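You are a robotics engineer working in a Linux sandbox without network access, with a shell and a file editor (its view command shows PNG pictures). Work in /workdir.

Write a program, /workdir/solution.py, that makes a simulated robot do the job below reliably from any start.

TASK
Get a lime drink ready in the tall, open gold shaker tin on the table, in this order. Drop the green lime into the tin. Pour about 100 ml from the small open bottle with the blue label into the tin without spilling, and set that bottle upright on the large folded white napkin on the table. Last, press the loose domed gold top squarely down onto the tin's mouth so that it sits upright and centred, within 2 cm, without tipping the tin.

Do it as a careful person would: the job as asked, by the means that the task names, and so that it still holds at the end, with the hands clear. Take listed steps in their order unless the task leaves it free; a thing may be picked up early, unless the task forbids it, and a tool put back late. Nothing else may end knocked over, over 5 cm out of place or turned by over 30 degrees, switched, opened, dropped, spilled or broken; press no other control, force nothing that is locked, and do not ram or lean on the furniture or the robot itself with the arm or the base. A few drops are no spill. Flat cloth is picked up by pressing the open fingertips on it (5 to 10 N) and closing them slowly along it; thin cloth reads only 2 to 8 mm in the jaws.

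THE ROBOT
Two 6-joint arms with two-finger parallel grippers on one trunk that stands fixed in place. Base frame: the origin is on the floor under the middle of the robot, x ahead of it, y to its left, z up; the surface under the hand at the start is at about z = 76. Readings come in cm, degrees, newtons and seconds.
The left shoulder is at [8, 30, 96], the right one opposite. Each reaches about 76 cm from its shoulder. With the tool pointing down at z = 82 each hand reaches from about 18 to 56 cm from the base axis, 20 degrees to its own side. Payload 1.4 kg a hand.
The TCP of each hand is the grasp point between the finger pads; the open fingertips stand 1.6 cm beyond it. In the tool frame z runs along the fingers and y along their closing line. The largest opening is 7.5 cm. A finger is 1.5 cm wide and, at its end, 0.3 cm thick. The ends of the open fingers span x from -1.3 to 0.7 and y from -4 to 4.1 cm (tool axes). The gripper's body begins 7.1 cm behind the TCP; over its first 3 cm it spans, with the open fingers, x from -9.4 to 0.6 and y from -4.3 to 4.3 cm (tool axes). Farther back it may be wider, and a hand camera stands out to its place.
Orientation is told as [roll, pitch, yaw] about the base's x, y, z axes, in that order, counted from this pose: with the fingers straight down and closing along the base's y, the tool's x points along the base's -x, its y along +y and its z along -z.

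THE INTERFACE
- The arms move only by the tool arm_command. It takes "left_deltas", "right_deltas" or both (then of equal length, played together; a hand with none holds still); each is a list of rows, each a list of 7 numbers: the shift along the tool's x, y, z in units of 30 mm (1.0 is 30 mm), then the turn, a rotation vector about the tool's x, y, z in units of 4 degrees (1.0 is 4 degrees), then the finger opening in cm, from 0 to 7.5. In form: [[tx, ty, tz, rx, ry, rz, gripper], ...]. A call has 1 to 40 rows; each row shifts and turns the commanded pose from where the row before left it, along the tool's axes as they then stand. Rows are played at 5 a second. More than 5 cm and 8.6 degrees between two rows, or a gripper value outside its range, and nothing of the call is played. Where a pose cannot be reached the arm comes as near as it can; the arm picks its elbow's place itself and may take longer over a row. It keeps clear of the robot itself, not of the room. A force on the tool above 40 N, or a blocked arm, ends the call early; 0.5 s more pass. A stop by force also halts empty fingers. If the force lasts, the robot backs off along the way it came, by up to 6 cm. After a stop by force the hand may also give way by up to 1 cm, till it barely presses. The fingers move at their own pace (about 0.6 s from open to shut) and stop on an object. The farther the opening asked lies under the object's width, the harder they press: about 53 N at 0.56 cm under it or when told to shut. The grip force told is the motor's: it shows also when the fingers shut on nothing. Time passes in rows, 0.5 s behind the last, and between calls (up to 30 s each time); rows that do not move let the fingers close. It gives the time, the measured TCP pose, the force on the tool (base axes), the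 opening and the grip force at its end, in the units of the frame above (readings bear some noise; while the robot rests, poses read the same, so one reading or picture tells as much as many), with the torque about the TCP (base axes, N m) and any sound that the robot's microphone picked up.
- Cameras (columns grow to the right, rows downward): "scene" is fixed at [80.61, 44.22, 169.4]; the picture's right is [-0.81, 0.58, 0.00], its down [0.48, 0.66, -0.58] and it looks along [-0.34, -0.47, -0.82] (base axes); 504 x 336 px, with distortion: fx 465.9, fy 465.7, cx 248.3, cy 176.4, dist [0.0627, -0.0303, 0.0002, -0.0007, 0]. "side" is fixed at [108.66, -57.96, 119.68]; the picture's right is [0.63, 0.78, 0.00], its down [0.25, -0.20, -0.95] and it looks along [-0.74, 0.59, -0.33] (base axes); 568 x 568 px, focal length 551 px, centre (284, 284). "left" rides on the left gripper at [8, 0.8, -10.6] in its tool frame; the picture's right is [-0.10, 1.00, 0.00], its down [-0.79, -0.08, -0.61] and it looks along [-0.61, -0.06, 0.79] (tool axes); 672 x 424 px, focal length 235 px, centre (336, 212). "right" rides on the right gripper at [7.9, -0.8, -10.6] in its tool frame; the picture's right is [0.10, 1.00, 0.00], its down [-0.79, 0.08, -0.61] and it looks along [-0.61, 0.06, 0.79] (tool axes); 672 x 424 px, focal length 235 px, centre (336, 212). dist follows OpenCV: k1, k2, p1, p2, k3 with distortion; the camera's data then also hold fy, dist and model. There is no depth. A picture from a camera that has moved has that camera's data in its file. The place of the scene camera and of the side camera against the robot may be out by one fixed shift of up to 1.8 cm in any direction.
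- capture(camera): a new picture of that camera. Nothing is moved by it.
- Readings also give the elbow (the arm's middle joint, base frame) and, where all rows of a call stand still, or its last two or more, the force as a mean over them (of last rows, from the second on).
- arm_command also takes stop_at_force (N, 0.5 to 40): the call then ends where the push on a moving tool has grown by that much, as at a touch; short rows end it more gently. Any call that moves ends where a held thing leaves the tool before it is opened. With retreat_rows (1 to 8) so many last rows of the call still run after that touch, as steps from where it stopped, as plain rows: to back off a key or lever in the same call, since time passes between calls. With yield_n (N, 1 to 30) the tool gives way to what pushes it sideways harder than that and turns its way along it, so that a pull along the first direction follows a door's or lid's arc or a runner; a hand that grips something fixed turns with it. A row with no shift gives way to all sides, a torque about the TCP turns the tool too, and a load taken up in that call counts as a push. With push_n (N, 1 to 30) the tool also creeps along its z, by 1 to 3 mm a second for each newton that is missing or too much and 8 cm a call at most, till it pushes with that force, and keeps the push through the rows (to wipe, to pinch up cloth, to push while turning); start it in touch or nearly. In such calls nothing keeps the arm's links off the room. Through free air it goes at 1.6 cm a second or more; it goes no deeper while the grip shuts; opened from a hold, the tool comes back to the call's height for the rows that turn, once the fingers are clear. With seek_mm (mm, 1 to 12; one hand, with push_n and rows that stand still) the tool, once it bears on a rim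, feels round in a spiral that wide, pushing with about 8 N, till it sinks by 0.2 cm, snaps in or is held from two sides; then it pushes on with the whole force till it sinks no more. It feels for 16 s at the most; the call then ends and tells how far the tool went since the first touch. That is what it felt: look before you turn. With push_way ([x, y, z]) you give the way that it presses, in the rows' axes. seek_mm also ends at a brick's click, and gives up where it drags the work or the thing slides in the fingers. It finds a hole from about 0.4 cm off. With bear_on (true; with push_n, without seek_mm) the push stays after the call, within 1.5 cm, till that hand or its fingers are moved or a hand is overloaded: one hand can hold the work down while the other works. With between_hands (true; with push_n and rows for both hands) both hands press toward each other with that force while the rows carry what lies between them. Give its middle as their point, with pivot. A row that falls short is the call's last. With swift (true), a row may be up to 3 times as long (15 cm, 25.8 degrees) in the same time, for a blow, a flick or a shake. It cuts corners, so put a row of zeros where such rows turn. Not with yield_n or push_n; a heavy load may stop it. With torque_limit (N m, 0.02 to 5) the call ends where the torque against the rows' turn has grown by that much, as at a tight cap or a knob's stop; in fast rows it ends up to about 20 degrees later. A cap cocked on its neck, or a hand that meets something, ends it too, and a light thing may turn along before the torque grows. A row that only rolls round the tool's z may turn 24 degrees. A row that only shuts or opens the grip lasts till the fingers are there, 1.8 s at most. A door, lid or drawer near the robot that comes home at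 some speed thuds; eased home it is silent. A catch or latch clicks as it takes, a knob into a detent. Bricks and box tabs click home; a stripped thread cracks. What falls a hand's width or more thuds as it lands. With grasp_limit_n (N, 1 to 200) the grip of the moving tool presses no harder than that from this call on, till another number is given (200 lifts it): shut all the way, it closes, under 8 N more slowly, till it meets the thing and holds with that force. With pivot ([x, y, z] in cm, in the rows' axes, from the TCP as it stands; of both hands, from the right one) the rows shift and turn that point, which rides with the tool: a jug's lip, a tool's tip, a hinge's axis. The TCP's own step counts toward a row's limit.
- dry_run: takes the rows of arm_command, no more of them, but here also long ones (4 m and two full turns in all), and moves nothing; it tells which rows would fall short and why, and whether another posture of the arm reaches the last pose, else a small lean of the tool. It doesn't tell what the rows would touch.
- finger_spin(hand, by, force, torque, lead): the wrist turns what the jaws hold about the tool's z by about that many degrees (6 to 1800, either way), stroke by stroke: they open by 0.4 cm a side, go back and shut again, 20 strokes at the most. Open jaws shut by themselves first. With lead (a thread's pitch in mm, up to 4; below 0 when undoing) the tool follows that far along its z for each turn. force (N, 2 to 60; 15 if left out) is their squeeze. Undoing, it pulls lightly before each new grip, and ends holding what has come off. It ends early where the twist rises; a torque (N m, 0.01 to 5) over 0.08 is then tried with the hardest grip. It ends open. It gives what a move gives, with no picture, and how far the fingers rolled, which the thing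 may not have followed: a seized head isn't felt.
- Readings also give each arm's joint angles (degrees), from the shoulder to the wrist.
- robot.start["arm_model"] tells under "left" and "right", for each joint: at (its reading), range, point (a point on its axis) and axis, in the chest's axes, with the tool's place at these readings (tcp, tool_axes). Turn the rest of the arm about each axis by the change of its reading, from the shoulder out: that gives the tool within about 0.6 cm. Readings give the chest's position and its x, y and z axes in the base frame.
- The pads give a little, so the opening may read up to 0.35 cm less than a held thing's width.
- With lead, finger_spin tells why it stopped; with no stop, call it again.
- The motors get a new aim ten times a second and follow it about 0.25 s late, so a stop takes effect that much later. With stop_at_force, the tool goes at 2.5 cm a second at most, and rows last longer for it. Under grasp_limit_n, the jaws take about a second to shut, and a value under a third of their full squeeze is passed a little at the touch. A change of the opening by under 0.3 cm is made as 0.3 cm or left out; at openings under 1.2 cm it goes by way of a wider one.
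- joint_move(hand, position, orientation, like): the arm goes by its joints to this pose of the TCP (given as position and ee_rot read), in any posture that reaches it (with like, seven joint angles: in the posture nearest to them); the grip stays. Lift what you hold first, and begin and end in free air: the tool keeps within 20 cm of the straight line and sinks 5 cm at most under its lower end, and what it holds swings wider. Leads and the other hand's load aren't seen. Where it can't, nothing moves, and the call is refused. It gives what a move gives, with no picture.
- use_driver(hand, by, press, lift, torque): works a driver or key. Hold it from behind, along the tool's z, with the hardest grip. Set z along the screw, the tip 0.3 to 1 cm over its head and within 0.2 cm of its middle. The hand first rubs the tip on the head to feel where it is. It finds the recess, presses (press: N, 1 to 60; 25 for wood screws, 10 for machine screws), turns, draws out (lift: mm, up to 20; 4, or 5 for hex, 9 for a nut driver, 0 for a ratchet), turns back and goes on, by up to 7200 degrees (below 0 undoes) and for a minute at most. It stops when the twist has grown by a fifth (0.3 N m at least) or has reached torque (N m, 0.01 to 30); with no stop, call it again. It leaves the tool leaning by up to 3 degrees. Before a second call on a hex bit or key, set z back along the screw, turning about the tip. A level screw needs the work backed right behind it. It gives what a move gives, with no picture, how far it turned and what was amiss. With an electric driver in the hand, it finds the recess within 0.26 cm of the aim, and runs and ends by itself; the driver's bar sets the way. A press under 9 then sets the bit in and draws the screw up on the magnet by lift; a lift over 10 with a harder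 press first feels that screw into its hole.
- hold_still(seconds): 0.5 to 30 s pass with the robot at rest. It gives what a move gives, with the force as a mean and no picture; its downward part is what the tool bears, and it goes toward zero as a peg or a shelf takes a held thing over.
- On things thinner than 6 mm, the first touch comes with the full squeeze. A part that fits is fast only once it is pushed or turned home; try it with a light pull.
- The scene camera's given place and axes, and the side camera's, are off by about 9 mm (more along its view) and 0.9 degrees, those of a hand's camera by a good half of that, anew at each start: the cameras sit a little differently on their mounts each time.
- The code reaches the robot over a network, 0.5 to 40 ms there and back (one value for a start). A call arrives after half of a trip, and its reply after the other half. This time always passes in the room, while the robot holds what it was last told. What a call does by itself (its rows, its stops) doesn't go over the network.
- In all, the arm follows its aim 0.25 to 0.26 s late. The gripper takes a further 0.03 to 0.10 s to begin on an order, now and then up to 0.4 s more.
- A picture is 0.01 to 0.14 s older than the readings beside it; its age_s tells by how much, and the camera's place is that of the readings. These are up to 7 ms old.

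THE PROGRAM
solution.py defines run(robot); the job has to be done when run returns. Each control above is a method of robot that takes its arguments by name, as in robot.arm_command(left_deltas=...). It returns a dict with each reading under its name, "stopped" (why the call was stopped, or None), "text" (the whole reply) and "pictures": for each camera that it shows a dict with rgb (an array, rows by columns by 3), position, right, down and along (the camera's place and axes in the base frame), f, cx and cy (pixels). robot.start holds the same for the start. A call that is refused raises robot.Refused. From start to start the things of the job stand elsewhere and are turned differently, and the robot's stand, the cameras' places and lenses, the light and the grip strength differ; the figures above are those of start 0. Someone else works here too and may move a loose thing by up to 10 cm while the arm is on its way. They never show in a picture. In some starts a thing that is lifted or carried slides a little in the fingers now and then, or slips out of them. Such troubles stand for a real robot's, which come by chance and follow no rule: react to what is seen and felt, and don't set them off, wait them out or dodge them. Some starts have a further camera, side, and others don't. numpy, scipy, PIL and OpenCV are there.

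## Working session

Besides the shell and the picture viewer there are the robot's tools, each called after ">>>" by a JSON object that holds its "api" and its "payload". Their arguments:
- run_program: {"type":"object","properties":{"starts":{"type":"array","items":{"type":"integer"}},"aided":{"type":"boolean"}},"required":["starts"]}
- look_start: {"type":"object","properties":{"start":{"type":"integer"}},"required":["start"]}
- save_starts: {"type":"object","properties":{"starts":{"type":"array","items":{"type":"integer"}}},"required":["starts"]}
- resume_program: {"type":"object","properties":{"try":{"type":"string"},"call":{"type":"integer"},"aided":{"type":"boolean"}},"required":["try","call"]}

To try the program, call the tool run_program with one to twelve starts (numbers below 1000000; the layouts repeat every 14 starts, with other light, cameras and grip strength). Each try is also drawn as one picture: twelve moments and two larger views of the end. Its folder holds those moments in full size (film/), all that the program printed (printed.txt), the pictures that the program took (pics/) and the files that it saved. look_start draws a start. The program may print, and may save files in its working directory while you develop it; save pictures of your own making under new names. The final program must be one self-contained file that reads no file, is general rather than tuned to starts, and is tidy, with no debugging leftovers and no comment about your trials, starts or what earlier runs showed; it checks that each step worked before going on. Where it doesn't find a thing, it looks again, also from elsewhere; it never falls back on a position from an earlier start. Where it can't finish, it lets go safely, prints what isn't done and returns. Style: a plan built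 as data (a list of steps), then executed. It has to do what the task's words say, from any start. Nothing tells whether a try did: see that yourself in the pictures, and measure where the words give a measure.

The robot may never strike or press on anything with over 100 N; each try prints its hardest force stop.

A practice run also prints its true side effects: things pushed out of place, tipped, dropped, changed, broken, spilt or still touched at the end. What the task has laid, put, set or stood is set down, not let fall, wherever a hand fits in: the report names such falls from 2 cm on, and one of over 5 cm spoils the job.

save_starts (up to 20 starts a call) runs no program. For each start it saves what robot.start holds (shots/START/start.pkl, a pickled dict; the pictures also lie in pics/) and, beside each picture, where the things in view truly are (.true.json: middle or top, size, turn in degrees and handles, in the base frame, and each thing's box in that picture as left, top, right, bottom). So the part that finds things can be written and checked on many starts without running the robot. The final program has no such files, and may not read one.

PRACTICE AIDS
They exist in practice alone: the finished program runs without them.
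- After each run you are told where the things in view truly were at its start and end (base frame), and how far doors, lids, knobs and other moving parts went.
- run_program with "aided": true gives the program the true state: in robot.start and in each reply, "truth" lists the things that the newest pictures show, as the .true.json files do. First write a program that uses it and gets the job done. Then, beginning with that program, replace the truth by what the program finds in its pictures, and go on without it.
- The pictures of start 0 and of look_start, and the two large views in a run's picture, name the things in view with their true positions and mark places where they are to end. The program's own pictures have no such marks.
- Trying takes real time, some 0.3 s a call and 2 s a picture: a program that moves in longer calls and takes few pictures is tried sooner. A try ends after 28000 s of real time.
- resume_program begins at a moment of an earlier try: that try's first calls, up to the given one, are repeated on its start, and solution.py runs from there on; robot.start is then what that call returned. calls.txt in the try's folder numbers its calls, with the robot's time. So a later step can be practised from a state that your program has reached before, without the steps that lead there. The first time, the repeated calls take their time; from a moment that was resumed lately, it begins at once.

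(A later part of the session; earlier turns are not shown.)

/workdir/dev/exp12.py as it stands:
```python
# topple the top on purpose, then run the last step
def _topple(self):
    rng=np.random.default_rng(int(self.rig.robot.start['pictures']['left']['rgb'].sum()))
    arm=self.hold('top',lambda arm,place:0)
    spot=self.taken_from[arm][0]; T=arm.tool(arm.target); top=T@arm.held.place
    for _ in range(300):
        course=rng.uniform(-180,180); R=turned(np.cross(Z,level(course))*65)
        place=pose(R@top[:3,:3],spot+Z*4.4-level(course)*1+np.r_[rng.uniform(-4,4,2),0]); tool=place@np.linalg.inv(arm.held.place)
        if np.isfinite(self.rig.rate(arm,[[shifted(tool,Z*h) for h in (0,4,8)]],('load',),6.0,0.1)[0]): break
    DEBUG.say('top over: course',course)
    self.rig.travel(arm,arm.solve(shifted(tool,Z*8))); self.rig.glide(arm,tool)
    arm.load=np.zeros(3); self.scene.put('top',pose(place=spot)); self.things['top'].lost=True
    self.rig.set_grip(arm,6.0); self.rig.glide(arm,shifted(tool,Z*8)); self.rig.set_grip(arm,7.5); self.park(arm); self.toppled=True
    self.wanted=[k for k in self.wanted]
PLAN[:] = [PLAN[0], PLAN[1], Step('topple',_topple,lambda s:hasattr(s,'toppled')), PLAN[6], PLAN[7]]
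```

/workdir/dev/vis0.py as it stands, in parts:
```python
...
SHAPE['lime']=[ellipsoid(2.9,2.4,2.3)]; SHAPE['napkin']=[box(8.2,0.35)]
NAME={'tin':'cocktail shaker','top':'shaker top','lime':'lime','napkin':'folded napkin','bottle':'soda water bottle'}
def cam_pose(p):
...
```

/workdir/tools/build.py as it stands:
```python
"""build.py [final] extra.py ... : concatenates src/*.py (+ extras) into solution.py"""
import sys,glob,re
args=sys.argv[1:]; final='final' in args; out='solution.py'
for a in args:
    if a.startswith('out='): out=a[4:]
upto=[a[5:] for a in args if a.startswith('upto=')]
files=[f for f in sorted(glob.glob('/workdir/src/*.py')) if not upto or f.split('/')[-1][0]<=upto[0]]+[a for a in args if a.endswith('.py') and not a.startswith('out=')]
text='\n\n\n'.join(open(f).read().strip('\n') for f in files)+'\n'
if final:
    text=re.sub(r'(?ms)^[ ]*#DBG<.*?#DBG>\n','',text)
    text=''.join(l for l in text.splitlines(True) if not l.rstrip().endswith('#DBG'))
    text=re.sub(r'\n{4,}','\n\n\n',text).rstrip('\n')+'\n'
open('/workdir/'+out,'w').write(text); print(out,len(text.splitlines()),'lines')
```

>>> {"api": "run_program", "payload": {"starts": [0,1,2,3,4,8], "aided": true}}

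```text
start 0: the program crashed; ended at 88 s after 48 calls; force stops 0; side effects: shaker lid was not pressed home; picture: runs/029_start0/film.png
truly, at the start (base frame, cm): lime middle [51.0, 6.4, 78.3], turned 76.0 degrees; cocktail shaker middle [62.5, 4.5, 83.1], turned 108.0 degrees; soda water bottle middle [48.7, -12.5, 84.1], turned 171.0 degrees; folded napkin middle [64.0, -15.0, 76.3], turned -90.0 degrees; shaker top middle [44.0, 29.8, 80.6], turned -12.0 degrees; dip dish middle [67.0, -31.0, 78.0], turned -90.0 degrees; record brush middle [69.0, 35.0, 77.1], turned -98.0 degrees; tumbler middle [68.0, -46.0, 80.6], turned -90.0 degrees; wine glass middle [81.0, -41.0, 86.2], turned -90.0 degrees; coaster middle [69.0, 61.0, 76.3], turned -90.0 degrees
truly, at the end (base frame, cm): lime middle [51.0, 6.4, 78.3], turned 76.0 degrees; cocktail shaker middle [62.5, 4.5, 83.1], turned 108.0 degrees; soda water bottle middle [48.7, -12.5, 84.1], turned 171.0 degrees; folded napkin middle [64.0, -15.0, 76.3], turned -90.0 degrees; shaker top middle [44.0, 41.9, 79.4], turned 43.0 degrees
truly, parts that move: middle table drawer slides from 0 (shut) to 330 (open) mm: 0 at the start, 0 to 0 on the way, 0 at the end
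Traceback (most recent call last):
  File "solution.py", line 1784, in run
    if not carry_out(step, job):
           ~~~~~~~~~^^^^^^^^^^^
  File "solution.py", line 1767, in carry_out
    step.act(job)
    ~~~~~~~~^^^^^
  File "solution.py", line 1704, in press_top
    self.find_top()
    ~~~~~~~~~~~~~^^
  File "solution.py", line 1642, in find_top
    self.survey(TOPS, least=3, enough=any)
    ~~~~~~~~~~~^^^^^^^^^^^^^^^^^^^^^^^^^^^
  File "solution.py", line 1151, in survey
    self.look(arm)
    ~~~~~~~~~^^^^^
  File "solution.py", line 1121, in look
    self.view, seen = self.scene.look(arm, self.wanted)
                      ~~~~~~~~~~~~~~~^^^^^^^^^^^^^^^^^^
  File "solution.py", line 772, in look
    DEBUG.look(self, view, arm, seen)  #DBG
    ~~~~~~~~~~^^^^^^^^^^^^^^^^^^^^^^^
  File "solution.py", line 1840, in look
    txt.append(k[:3]+(str(np.round(c-tr[NAME[k]]['centre'],1)) if NAME[k] in tr else str(np.round(c,1)))+('/%.0f:%s'%(lean_of(T),tr[NAME[k]]['tilt'] if NAME[k] in tr else '') if t.holder else ''))
                                                                  ~~~~^^^
KeyError: 'fallen top'

start 1: the program crashed; ended at 89 s after 51 calls; force stops 0; side effects: none; picture: runs/029_start1/film.png
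truly, at the start (base frame, cm): lime middle [34.3, 17.2, 78.3], turned -102.0 degrees; cocktail shaker middle [43.4, -4.8, 83.1], turned 151.0 degrees; soda water bottle middle [32.1, -24.5, 84.1], turned 22.0 degrees; folded napkin middle [65.0, -7.2, 76.3], turned 102.0 degrees; shaker top middle [48.9, 22.8, 80.6], turned -60.0 degrees; dip dish middle [62.0, -36.0, 78.0], turned -90.0 degrees; record brush middle [64.0, 30.0, 77.1], turned -98.0 degrees; coaster middle [64.0, 44.0, 76.3], turned -80.0 degrees; tumbler middle [63.0, -51.0, 80.6], turned -90.0 degrees; coaster middle [64.0, 56.0, 76.3], turned -90.0 degrees; wine glass middle [76.0, -46.0, 86.2], turned -90.0 degrees; foil capsule middle [76.9, -17.9, 97.9], turned 90.0 degrees; screw cap middle [77.1, -10.3, 90.0], turned 90.0 degrees; whisky bottle middle [83.5, 26.5, 91.1], turned -102.0 degrees; whisky bottle middle [83.0, 38.5, 94.3], turned -80.0 degrees
truly, at the end (base frame, cm): lime middle [34.3, 17.2, 78.3], turned -102.0 degrees; cocktail shaker middle [43.4, -4.8, 83.1], turned 151.0 degrees; soda water bottle middle [32.1, -24.5, 84.1], turned 22.0 degrees; folded napkin middle [65.0, -7.2, 76.3], turned 102.0 degrees; shaker top middle [52.5, 30.7, 79.4], turned -29.0 degrees; screw cap middle [76.2, -17.9, 112.7], turned 90.0 degrees
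truly, parts that move: power and volume knob turns from 0 (shut) to 240 (open) degrees: 0 at the start, 0 to 0 on the way, 0 at the end
Traceback (most recent call last):
  File "solution.py", line 1784, in run
    if not carry_out(step, job):
           ~~~~~~~~~^^^^^^^^^^^
  File "solution.py", line 1767, in carry_out
    step.act(job)
    ~~~~~~~~^^^^^
  File "solution.py", line 1704, in press_top
    self.find_top()
    ~~~~~~~~~~~~~^^
  File "solution.py", line 1642, in find_top
    self.survey(TOPS, least=3, enough=any)
    ~~~~~~~~~~~^^^^^^^^^^^^^^^^^^^^^^^^^^^
  File "solution.py", line 1151, in survey
    self.look(arm)
    ~~~~~~~~~^^^^^
  File "solution.py", line 1121, in look
    self.view, seen = self.scene.look(arm, self.wanted)
                      ~~~~~~~~~~~~~~~^^^^^^^^^^^^^^^^^^
  File "solution.py", line 772, in look
    DEBUG.look(self, view, arm, seen)  #DBG
    ~~~~~~~~~~^^^^^^^^^^^^^^^^^^^^^^^
  File "solution.py", line 1840, in look
    txt.append(k[:3]+(str(np.round(c-tr[NAME[k]]['centre'],1)) if NAME[k] in tr else str(np.round(c,1)))+('/%.0f:%s'%(lean_of(T),tr[NAME[k]]['tilt'] if NAME[k] in tr else '') if t.holder else ''))
                                                                  ~~~~^^^
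KeyError: 'fallen top'

start 2: the program ran to its end; ended at 622 s after 276 calls; force stops 0; side effects: shaker lid on the floor; picture: runs/029_start2/film.png
truly, at the start (base frame, cm): lime middle [48.1, 10.6, 78.3], turned 39.0 degrees; cocktail shaker middle [42.9, -6.3, 83.1], turned -60.0 degrees; soda water bottle middle [35.4, -18.2, 84.1], turned -72.0 degrees; folded napkin middle [63.0, -15.3, 76.3], turned -70.0 degrees; shaker top middle [44.4, 21.7, 80.6], turned -83.0 degrees; dip dish middle [62.0, -41.0, 78.0], turned -90.0 degrees; record brush middle [64.0, 25.0, 77.1], turned -98.0 degrees; coaster middle [64.0, 39.0, 76.3], turned -80.0 degrees; coaster middle [64.0, 51.0, 76.3], turned -90.0 degrees; tumbler middle [63.0, -56.0, 80.6], turned -90.0 degrees; left table drawer middle [51.3, 53.7, 63.9], slid to 0.0 (shut 0.0, open 33.0); middle table drawer middle [51.3, -5.0, 63.9], slid to 0.0 (shut 0.0, open 33.0); foil capsule middle [76.9, -22.9, 97.9], turned 90.0 degrees; screw cap middle [77.1, -15.3, 90.0], turned 90.0 degrees; wine glass middle [76.0, -51.0, 86.2], turned -90.0 degrees; right table drawer middle [51.3, -63.7, 63.9], slid to 0.0 (shut 0.0, open 33.0)
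truly, at the end (base frame, cm): lime middle [48.1, 10.6, 78.3], turned 39.0 degrees; cocktail shaker middle [42.9, -6.3, 83.1], turned -60.0 degrees; soda water bottle middle [35.4, -18.2, 84.1], turned -72.0 degrees; folded napkin middle [63.0, -15.3, 76.3], turned -70.0 degrees; shaker top middle [41.3, 104.8, 3.4], turned 108.0 degrees; screw cap middle [76.2, -22.9, 112.7], turned 90.0 degrees
truly, parts that move: left table drawer slides from 0 (shut) to 330 (open) mm: 0 at the start, 0 to 0 on the way, 0 at the end; middle table drawer slides from 0 (shut) to 330 (open) mm: 0 at the start, 0 to 0 on the way, 0 at the end; right table drawer slides from 0 (shut) to 330 (open) mm: 0 at the start, 0 to 0 on the way, 0 at the end
Could not yet press the top onto the tin: the fallen top and the top cannot be found.
Could not yet press the top onto the tin: the fallen top and the top cannot be found.
Could not yet press the top onto the tin: the fallen top and the top cannot be found.
Could not yet press the top onto the tin: the fallen top and the top cannot be found.
Could not yet press the top onto the tin: the fallen top and the top cannot be found.
Could not yet press the top onto the tin: the fallen top and the top cannot be found.
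Not done: press the top onto the tin; bring the hands clear.

start 3: the program crashed; ended at 85 s after 48 calls; force stops 0; side effects: shaker lid was not pressed home; picture: runs/029_start3/film.png
truly, at the start (base frame, cm): lime middle [34.5, -2.9, 78.3], turned -127.0 degrees; cocktail shaker middle [51.3, -0.1, 83.1], turned 19.0 degrees; soda water bottle middle [41.5, -19.2, 84.1], turned -164.0 degrees; folded napkin middle [69.2, -16.1, 76.3], turned 85.0 degrees; shaker top middle [50.4, 22.4, 80.6], turned 180.0 degrees; dip dish middle [62.0, -36.0, 78.0], turned -90.0 degrees; record brush middle [64.0, 30.0, 77.1], turned -98.0 degrees; coaster middle [64.0, 44.0, 76.3], turned -80.0 degrees; tumbler middle [63.0, -51.0, 80.6], turned -90.0 degrees; coaster middle [64.0, 56.0, 76.3], turned -90.0 degrees; wine glass middle [76.0, -46.0, 86.2], turned -90.0 degrees; foil capsule middle [76.9, -17.9, 97.9], turned 90.0 degrees; screw cap middle [77.1, -10.3, 90.0], turned 90.0 degrees; whisky bottle middle [83.5, 26.5, 91.1], turned -102.0 degrees; whisky bottle middle [83.0, 38.5, 94.3], turned -80.0 degrees
truly, at the end (base frame, cm): lime middle [34.5, -2.9, 78.3], turned -127.0 degrees; cocktail shaker middle [51.3, -0.1, 83.1], turned 19.0 degrees; soda water bottle middle [41.5, -19.2, 84.1], turned -164.0 degrees; folded napkin middle [69.2, -16.1, 76.3], turned 85.0 degrees; shaker top middle [42.6, 15.3, 79.4], turned 111.0 degrees
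Traceback (most recent call last):
  File "solution.py", line 1784, in run
    if not carry_out(step, job):
           ~~~~~~~~~^^^^^^^^^^^
  File "solution.py", line 1767, in carry_out
    step.act(job)
    ~~~~~~~~^^^^^
  File "solution.py", line 1704, in press_top
    self.find_top()
    ~~~~~~~~~~~~~^^
  File "solution.py", line 1642, in find_top
    self.survey(TOPS, least=3, enough=any)
    ~~~~~~~~~~~^^^^^^^^^^^^^^^^^^^^^^^^^^^
  File "solution.py", line 1151, in survey
    self.look(arm)
    ~~~~~~~~~^^^^^
  File "solution.py", line 1121, in look
    self.view, seen = self.scene.look(arm, self.wanted)
                      ~~~~~~~~~~~~~~~^^^^^^^^^^^^^^^^^^
  File "solution.py", line 772, in look
    DEBUG.look(self, view, arm, seen)  #DBG
    ~~~~~~~~~~^^^^^^^^^^^^^^^^^^^^^^^
  File "solution.py", line 1840, in look
    txt.append(k[:3]+(str(np.round(c-tr[NAME[k]]['centre'],1)) if NAME[k] in tr else str(np.round(c,1)))+('/%.0f:%s'%(lean_of(T),tr[NAME[k]]['tilt'] if NAME[k] in tr else '') if t.holder else ''))
                                                                  ~~~~^^^
KeyError: 'fallen top'

start 4: the program crashed; ended at 87 s after 50 calls; force stops 0; side effects: none; picture: runs/029_start4/film.png
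truly, at the start (base frame, cm): lime middle [47.3, 15.7, 78.3], turned -131.0 degrees; cocktail shaker middle [48.0, -4.9, 83.1], turned -146.0 degrees; soda water bottle middle [44.0, -20.9, 84.1], turned 54.0 degrees; folded napkin middle [77.0, -18.6, 76.3], turned -161.0 degrees; shaker top middle [60.0, 10.7, 80.6], turned -174.0 degrees; dip dish middle [72.0, -41.0, 78.0], turned -90.0 degrees; record brush middle [74.0, 25.0, 77.1], turned -98.0 degrees; coaster middle [74.0, 39.0, 76.3], turned -80.0 degrees; middle table drawer middle [61.3, -5.0, 63.9], slid to 0.0 (shut 0.0, open 33.0); coaster middle [74.0, 51.0, 76.3], turned -90.0 degrees; tumbler middle [73.0, -56.0, 80.6], turned -90.0 degrees
truly, at the end (base frame, cm): lime middle [47.3, 15.7, 78.3], turned -130.0 degrees; cocktail shaker middle [48.0, -4.9, 83.1], turned -146.0 degrees; soda water bottle middle [44.0, -20.9, 84.1], turned 54.0 degrees; folded napkin middle [77.0, -18.6, 76.3], turned -161.0 degrees; shaker top middle [52.7, 16.6, 79.4], turned -20.0 degrees
truly, parts that move: middle table drawer slides from 0 (shut) to 330 (open) mm: 0 at the start, 0 to 0 on the way, 0 at the end
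Traceback (most recent call last):
  File "solution.py", line 1784, in run
    if not carry_out(step, job):
           ~~~~~~~~~^^^^^^^^^^^
  File "solution.py", line 1767, in carry_out
    step.act(job)
    ~~~~~~~~^^^^^
  File "solution.py", line 1704, in press_top
    self.find_top()
    ~~~~~~~~~~~~~^^
  File "solution.py", line 1642, in find_top
    self.survey(TOPS, least=3, enough=any)
    ~~~~~~~~~~~^^^^^^^^^^^^^^^^^^^^^^^^^^^
  File "solution.py", line 1151, in survey
    self.look(arm)
    ~~~~~~~~~^^^^^
  File "solution.py", line 1121, in look
    self.view, seen = self.scene.look(arm, self.wanted)
                      ~~~~~~~~~~~~~~~^^^^^^^^^^^^^^^^^^
  File "solution.py", line 772, in look
    DEBUG.look(self, view, arm, seen)  #DBG
    ~~~~~~~~~~^^^^^^^^^^^^^^^^^^^^^^^
  File "solution.py", line 1840, in look
    txt.append(k[:3]+(str(np.round(c-tr[NAME[k]]['centre'],1)) if NAME[k] in tr else str(np.round(c,1)))+('/%.0f:%s'%(lean_of(T),tr[NAME[k]]['tilt'] if NAME[k] in tr else '') if t.holder else ''))
                                                                  ~~~~^^^
KeyError: 'fallen top'

start 8: the program crashed; ended at 82 s after 48 calls; force stops 0; side effects: none; picture: runs/029_start8/film.png
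truly, at the start (base frame, cm): lime middle [42.8, 4.9, 78.3], turned 28.0 degrees; cocktail shaker middle [52.0, 5.0, 83.1], turned -90.0 degrees; soda water bottle middle [42.1, -16.6, 84.1], turned 48.0 degrees; folded napkin middle [70.5, -3.1, 76.3], turned -164.0 degrees; shaker top middle [53.4, 26.3, 80.6], turned -127.0 degrees; dip dish middle [67.0, -31.0, 78.0], turned -90.0 degrees; record brush middle [69.0, 35.0, 77.1], turned -98.0 degrees; tumbler middle [68.0, -46.0, 80.6], turned -90.0 degrees; coaster middle [69.0, 49.0, 76.3], turned -80.0 degrees; wine glass middle [81.0, -41.0, 86.2], turned -90.0 degrees; coaster middle [69.0, 61.0, 76.3], turned -90.0 degrees
truly, at the end (base frame, cm): lime middle [42.8, 4.9, 78.3], turned 28.0 degrees; cocktail shaker middle [52.0, 5.0, 83.1], turned -90.0 degrees; soda water bottle middle [42.1, -16.6, 84.1], turned 48.0 degrees; folded napkin middle [70.5, -3.1, 76.3], turned -164.0 degrees; shaker top middle [56.8, 29.6, 79.3], turned 17.0 degrees
truly, parts that move: power and volume knob turns from 0 (shut) to 240 (open) degrees: 0 at the start, 0 to 0 on the way, 0 at the end
Traceback (most recent call last):
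  File "solution.py", line 1784, in run
    if not carry_out(step, job):
           ~~~~~~~~~^^^^^^^^^^^
  File "solution.py", line 1767, in carry_out
    step.act(job)
    ~~~~~~~~^^^^^
  File "solution.py", line 1704, in press_top
    self.find_top()
    ~~~~~~~~~~~~~^^
  File "solution.py", line 1642, in find_top
    self.survey(TOPS, least=3, enough=any)
    ~~~~~~~~~~~^^^^^^^^^^^^^^^^^^^^^^^^^^^
  File "solution.py", line 1151, in survey
    self.look(arm)
    ~~~~~~~~~^^^^^
  File "solution.py", line 1121, in look
    self.view, seen = self.scene.look(arm, self.wanted)
                      ~~~~~~~~~~~~~~~^^^^^^^^^^^^^^^^^^
  File "solution.py", line 772, in look
    DEBUG.look(self, view, arm, seen)  #DBG
    ~~~~~~~~~~^^^^^^^^^^^^^^^^^^^^^^^
  File "solution.py", line 1840, in look
    txt.append(k[:3]+(str(np.round(c-tr[NAME[k]]['centre'],1)) if NAME[k] in tr else str(np.round(c,1)))+('/%.0f:%s'%(lean_of(T),tr[NAME[k]]['tilt'] if NAME[k] in tr else '') if t.holder else ''))
                                                                  ~~~~^^^
KeyError: 'fallen top'
```

```bash
cd /workdir && sed -i "s/^NAME={'tin':'cocktail shaker',/NAME={'fallen top':'shaker top','tin':'cocktail shaker',/" dev/dbg.py && head -3 dev/dbg.py && python3 tools/build.py dev/dbg.py dev/exp12.py
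```

```text
NAME={'fallen top':'shaker top','tin':'cocktail shaker','top':'shaker top','lime':'lime','napkin':'folded napkin','bottle':'soda water bottle'}
np.set_printoptions(precision=2, suppress=True, linewidth=250)
def true_things(truth):
solution.py 1865 lines
```

>>> {"api": "run_program", "payload": {"starts": [0,1,3,4,8], "aided": true}}

```text
start 0: the program ran to its end; ended at 663 s after 275 calls; force stops 0; side effects: shaker lid on the floor; picture: runs/030_start0/film.png
truly, at the start (base frame, cm): lime middle [51.0, 6.4, 78.3], turned 76.0 degrees; cocktail shaker middle [62.5, 4.5, 83.1], turned 108.0 degrees; soda water bottle middle [48.7, -12.5, 84.1], turned 171.0 degrees; folded napkin middle [64.0, -15.0, 76.3], turned -90.0 degrees; shaker top middle [44.0, 29.8, 80.6], turned -12.0 degrees; dip dish middle [67.0, -31.0, 78.0], turned -90.0 degrees; record brush middle [69.0, 35.0, 77.1], turned -98.0 degrees; tumbler middle [68.0, -46.0, 80.6], turned -90.0 degrees; wine glass middle [81.0, -41.0, 86.2], turned -90.0 degrees; coaster middle [69.0, 61.0, 76.3], turned -90.0 degrees
truly, at the end (base frame, cm): lime middle [51.0, 6.4, 78.3], turned 76.0 degrees; cocktail shaker middle [62.5, 4.5, 83.1], turned 108.0 degrees; soda water bottle middle [48.7, -12.5, 84.1], turned 171.0 degrees; folded napkin middle [64.0, -15.0, 76.3], turned -90.0 degrees; shaker top middle [35.7, 34.5, 3.4], turned 89.0 degrees
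truly, parts that move: middle table drawer slides from 0 (shut) to 330 (open) mm: 0 at the start, 0 to 0 on the way, 0 at the end; right table drawer slides from 0 (shut) to 330 (open) mm: 0 at the start, 0 to 0 on the way, 0 at the end
Could not yet press the top onto the tin: the fallen top and the top cannot be found.
Could not yet press the top onto the tin: the fallen top and the top cannot be found.
Could not yet press the top onto the tin: the fallen top and the top cannot be found.
Could not yet press the top onto the tin: the fallen top and the top cannot be found.
Could not yet press the top onto the tin: the fallen top and the top cannot be found.
Could not yet press the top onto the tin: the fallen top and the top cannot be found.
Not done: press the top onto the tin; bring the hands clear.

start 1: the program ran to its end; ended at 655 s after 275 calls; force stops 0; side effects: none; picture: runs/030_start1/film.png
truly, at the start (base frame, cm): lime middle [34.3, 17.2, 78.3], turned -102.0 degrees; cocktail shaker middle [43.4, -4.8, 83.1], turned 151.0 degrees; soda water bottle middle [32.1, -24.5, 84.1], turned 22.0 degrees; folded napkin middle [65.0, -7.2, 76.3], turned 102.0 degrees; shaker top middle [48.9, 22.8, 80.6], turned -60.0 degrees; dip dish middle [62.0, -36.0, 78.0], turned -90.0 degrees; record brush middle [64.0, 30.0, 77.1], turned -98.0 degrees; coaster middle [64.0, 44.0, 76.3], turned -80.0 degrees; tumbler middle [63.0, -51.0, 80.6], turned -90.0 degrees; coaster middle [64.0, 56.0, 76.3], turned -90.0 degrees; wine glass middle [76.0, -46.0, 86.2], turned -90.0 degrees; foil capsule middle [76.9, -17.9, 97.9], turned 90.0 degrees; screw cap middle [77.1, -10.3, 90.0], turned 90.0 degrees; whisky bottle middle [83.5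, 26.5, 91.1], turned -102.0 degrees; whisky bottle middle [83.0, 38.5, 94.3], turned -80.0 degrees
truly, at the end (base frame, cm): lime middle [34.3, 17.2, 78.3], turned -102.0 degrees; cocktail shaker middle [43.4, -4.8, 83.1], turned 151.0 degrees; soda water bottle middle [32.1, -24.5, 84.1], turned 22.0 degrees; folded napkin middle [65.0, -7.2, 76.3], turned 102.0 degrees; shaker top middle [43.5, 27.5, 81.5], turned -62.0 degrees
truly, parts that move: power and volume knob turns from 0 (shut) to 240 (open) degrees: 0 at the start, 0 to 0 on the way, 0 at the end
Could not yet press the top onto the tin: the fallen top and the top cannot be found.
Could not yet press the top onto the tin: the fallen top and the top cannot be found.
Could not yet press the top onto the tin: the fallen top and the top cannot be found.
Could not yet press the top onto the tin: the fallen top and the top cannot be found.
Could not yet press the top onto the tin: the fallen top and the top cannot be found.
Could not yet press the top onto the tin: the fallen top and the top cannot be found.
Not done: press the top onto the tin; bring the hands clear.

start 3: the program ran to its end; ended at 232 s after 137 calls; force stops 0; side effects: none; picture: runs/030_start3/film.png
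truly, at the start (base frame, cm): lime middle [34.5, -2.9, 78.3], turned -127.0 degrees; cocktail shaker middle [51.3, -0.1, 83.1], turned 19.0 degrees; soda water bottle middle [41.5, -19.2, 84.1], turned -164.0 degrees; folded napkin middle [69.2, -16.1, 76.3], turned 85.0 degrees; shaker top middle [50.4, 22.4, 80.6], turned 180.0 degrees; dip dish middle [62.0, -36.0, 78.0], turned -90.0 degrees; record brush middle [64.0, 30.0, 77.1], turned -98.0 degrees; coaster middle [64.0, 44.0, 76.3], turned -80.0 degrees; tumbler middle [63.0, -51.0, 80.6], turned -90.0 degrees; coaster middle [64.0, 56.0, 76.3], turned -90.0 degrees; wine glass middle [76.0, -46.0, 86.2], turned -90.0 degrees; foil capsule middle [76.9, -17.9, 97.9], turned 90.0 degrees; screw cap middle [77.1, -10.3, 90.0], turned 90.0 degrees; whisky bottle middle [83.5, 26.5, 91.1], turned -102.0 degrees; whisky bottle middle [83.0, 38.5, 94.3], turned -80.0 degrees
truly, at the end (base frame, cm): lime middle [34.5, -2.9, 78.3], turned -127.0 degrees; cocktail shaker middle [51.3, -0.1, 83.1], turned 18.0 degrees; soda water bottle middle [41.5, -19.2, 84.1], turned -164.0 degrees; folded napkin middle [69.2, -16.1, 76.3], turned 85.0 degrees; shaker top middle [51.1, -0.1, 93.8], turned 82.0 degrees; screw cap middle [76.2, -17.9, 112.7], turned 90.0 degrees
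The drink is ready.

start 4: the program ran to its end; ended at 278 s after 172 calls; force stops 0; side effects: shaker lid was not pressed home; picture: runs/030_start4/film.png
truly, at the start (base frame, cm): lime middle [47.3, 15.7, 78.3], turned -131.0 degrees; cocktail shaker middle [48.0, -4.9, 83.1], turned -146.0 degrees; soda water bottle middle [44.0, -20.9, 84.1], turned 54.0 degrees; folded napkin middle [77.0, -18.6, 76.3], turned -161.0 degrees; shaker top middle [60.0, 10.7, 80.6], turned -174.0 degrees; dip dish middle [72.0, -41.0, 78.0], turned -90.0 degrees; record brush middle [74.0, 25.0, 77.1], turned -98.0 degrees; coaster middle [74.0, 39.0, 76.3], turned -80.0 degrees; middle table drawer middle [61.3, -5.0, 63.9], slid to 0.0 (shut 0.0, open 33.0); coaster middle [74.0, 51.0, 76.3], turned -90.0 degrees; tumbler middle [73.0, -56.0, 80.6], turned -90.0 degrees
truly, at the end (base frame, cm): lime middle [47.3, 15.7, 78.3], turned -131.0 degrees; cocktail shaker middle [48.0, -4.9, 83.1], turned -146.0 degrees; soda water bottle middle [44.0, -20.9, 84.1], turned 54.0 degrees; folded napkin middle [77.0, -18.6, 76.3], turned -161.0 degrees; shaker top middle [40.2, 1.6, 79.4], turned 131.0 degrees
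truly, parts that move: middle table drawer slides from 0 (shut) to 330 (open) mm: 0 at the start, 0 to 0 on the way, 0 at the end
Could not yet topple: stopped in row 28 (left hand): the held thing left the tool; the commanded pose is now the measured one.
Could not yet topple: the top is no longer where it was.
Could not yet press the top onto the tin: the fallen top cannot be gripped where it stands.
Could not yet press the top onto the tin: the fallen top cannot be gripped where it stands.
Could not yet press the top onto the tin: the fallen top cannot be gripped where it stands.
Could not yet press the top onto the tin: the fallen top cannot be gripped where it stands.
Could not yet press the top onto the tin: the fallen top cannot be gripped where it stands.
Could not yet press the top onto the tin: the fallen top cannot be gripped where it stands.
Not done: press the top onto the tin; bring the hands clear.

start 8: the program ran to its end; ended at 221 s after 131 calls; force stops 0; side effects: none; picture: runs/030_start8/film.png
truly, at the start (base frame, cm): lime middle [42.8, 4.9, 78.3], turned 28.0 degrees; cocktail shaker middle [52.0, 5.0, 83.1], turned -90.0 degrees; soda water bottle middle [42.1, -16.6, 84.1], turned 48.0 degrees; folded napkin middle [70.5, -3.1, 76.3], turned -164.0 degrees; shaker top middle [53.4, 26.3, 80.6], turned -127.0 degrees; dip dish middle [67.0, -31.0, 78.0], turned -90.0 degrees; record brush middle [69.0, 35.0, 77.1], turned -98.0 degrees; tumbler middle [68.0, -46.0, 80.6], turned -90.0 degrees; coaster middle [69.0, 49.0, 76.3], turned -80.0 degrees; wine glass middle [81.0, -41.0, 86.2], turned -90.0 degrees; coaster middle [69.0, 61.0, 76.3], turned -90.0 degrees
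truly, at the end (base frame, cm): lime middle [42.8, 4.9, 78.3], turned 28.0 degrees; cocktail shaker middle [52.0, 5.0, 83.1], turned -90.0 degrees; soda water bottle middle [42.1, -16.6, 84.1], turned 48.0 degrees; folded napkin middle [70.5, -3.1, 76.3], turned -164.0 degrees; shaker top middle [65.1, 29.0, 79.4], turned -27.0 degrees
truly, parts that move: power and volume knob turns from 0 (shut) to 240 (open) degrees: 0 at the start, 0 to 0 on the way, 0 at the end
Could not yet press the top onto the tin: the fallen top cannot be gripped where it stands.
Could not yet press the top onto the tin: the fallen top cannot be gripped where it stands.
Could not yet press the top onto the tin: the fallen top cannot be gripped where it stands.
Could not yet press the top onto the tin: the fallen top cannot be gripped where it stands.
Could not yet press the top onto the tin: the fallen top cannot be gripped where it stands.
Could not yet press the top onto the tin: the fallen top cannot be gripped where it stands.
Not done: press the top onto the tin; bring the hands clear.
```

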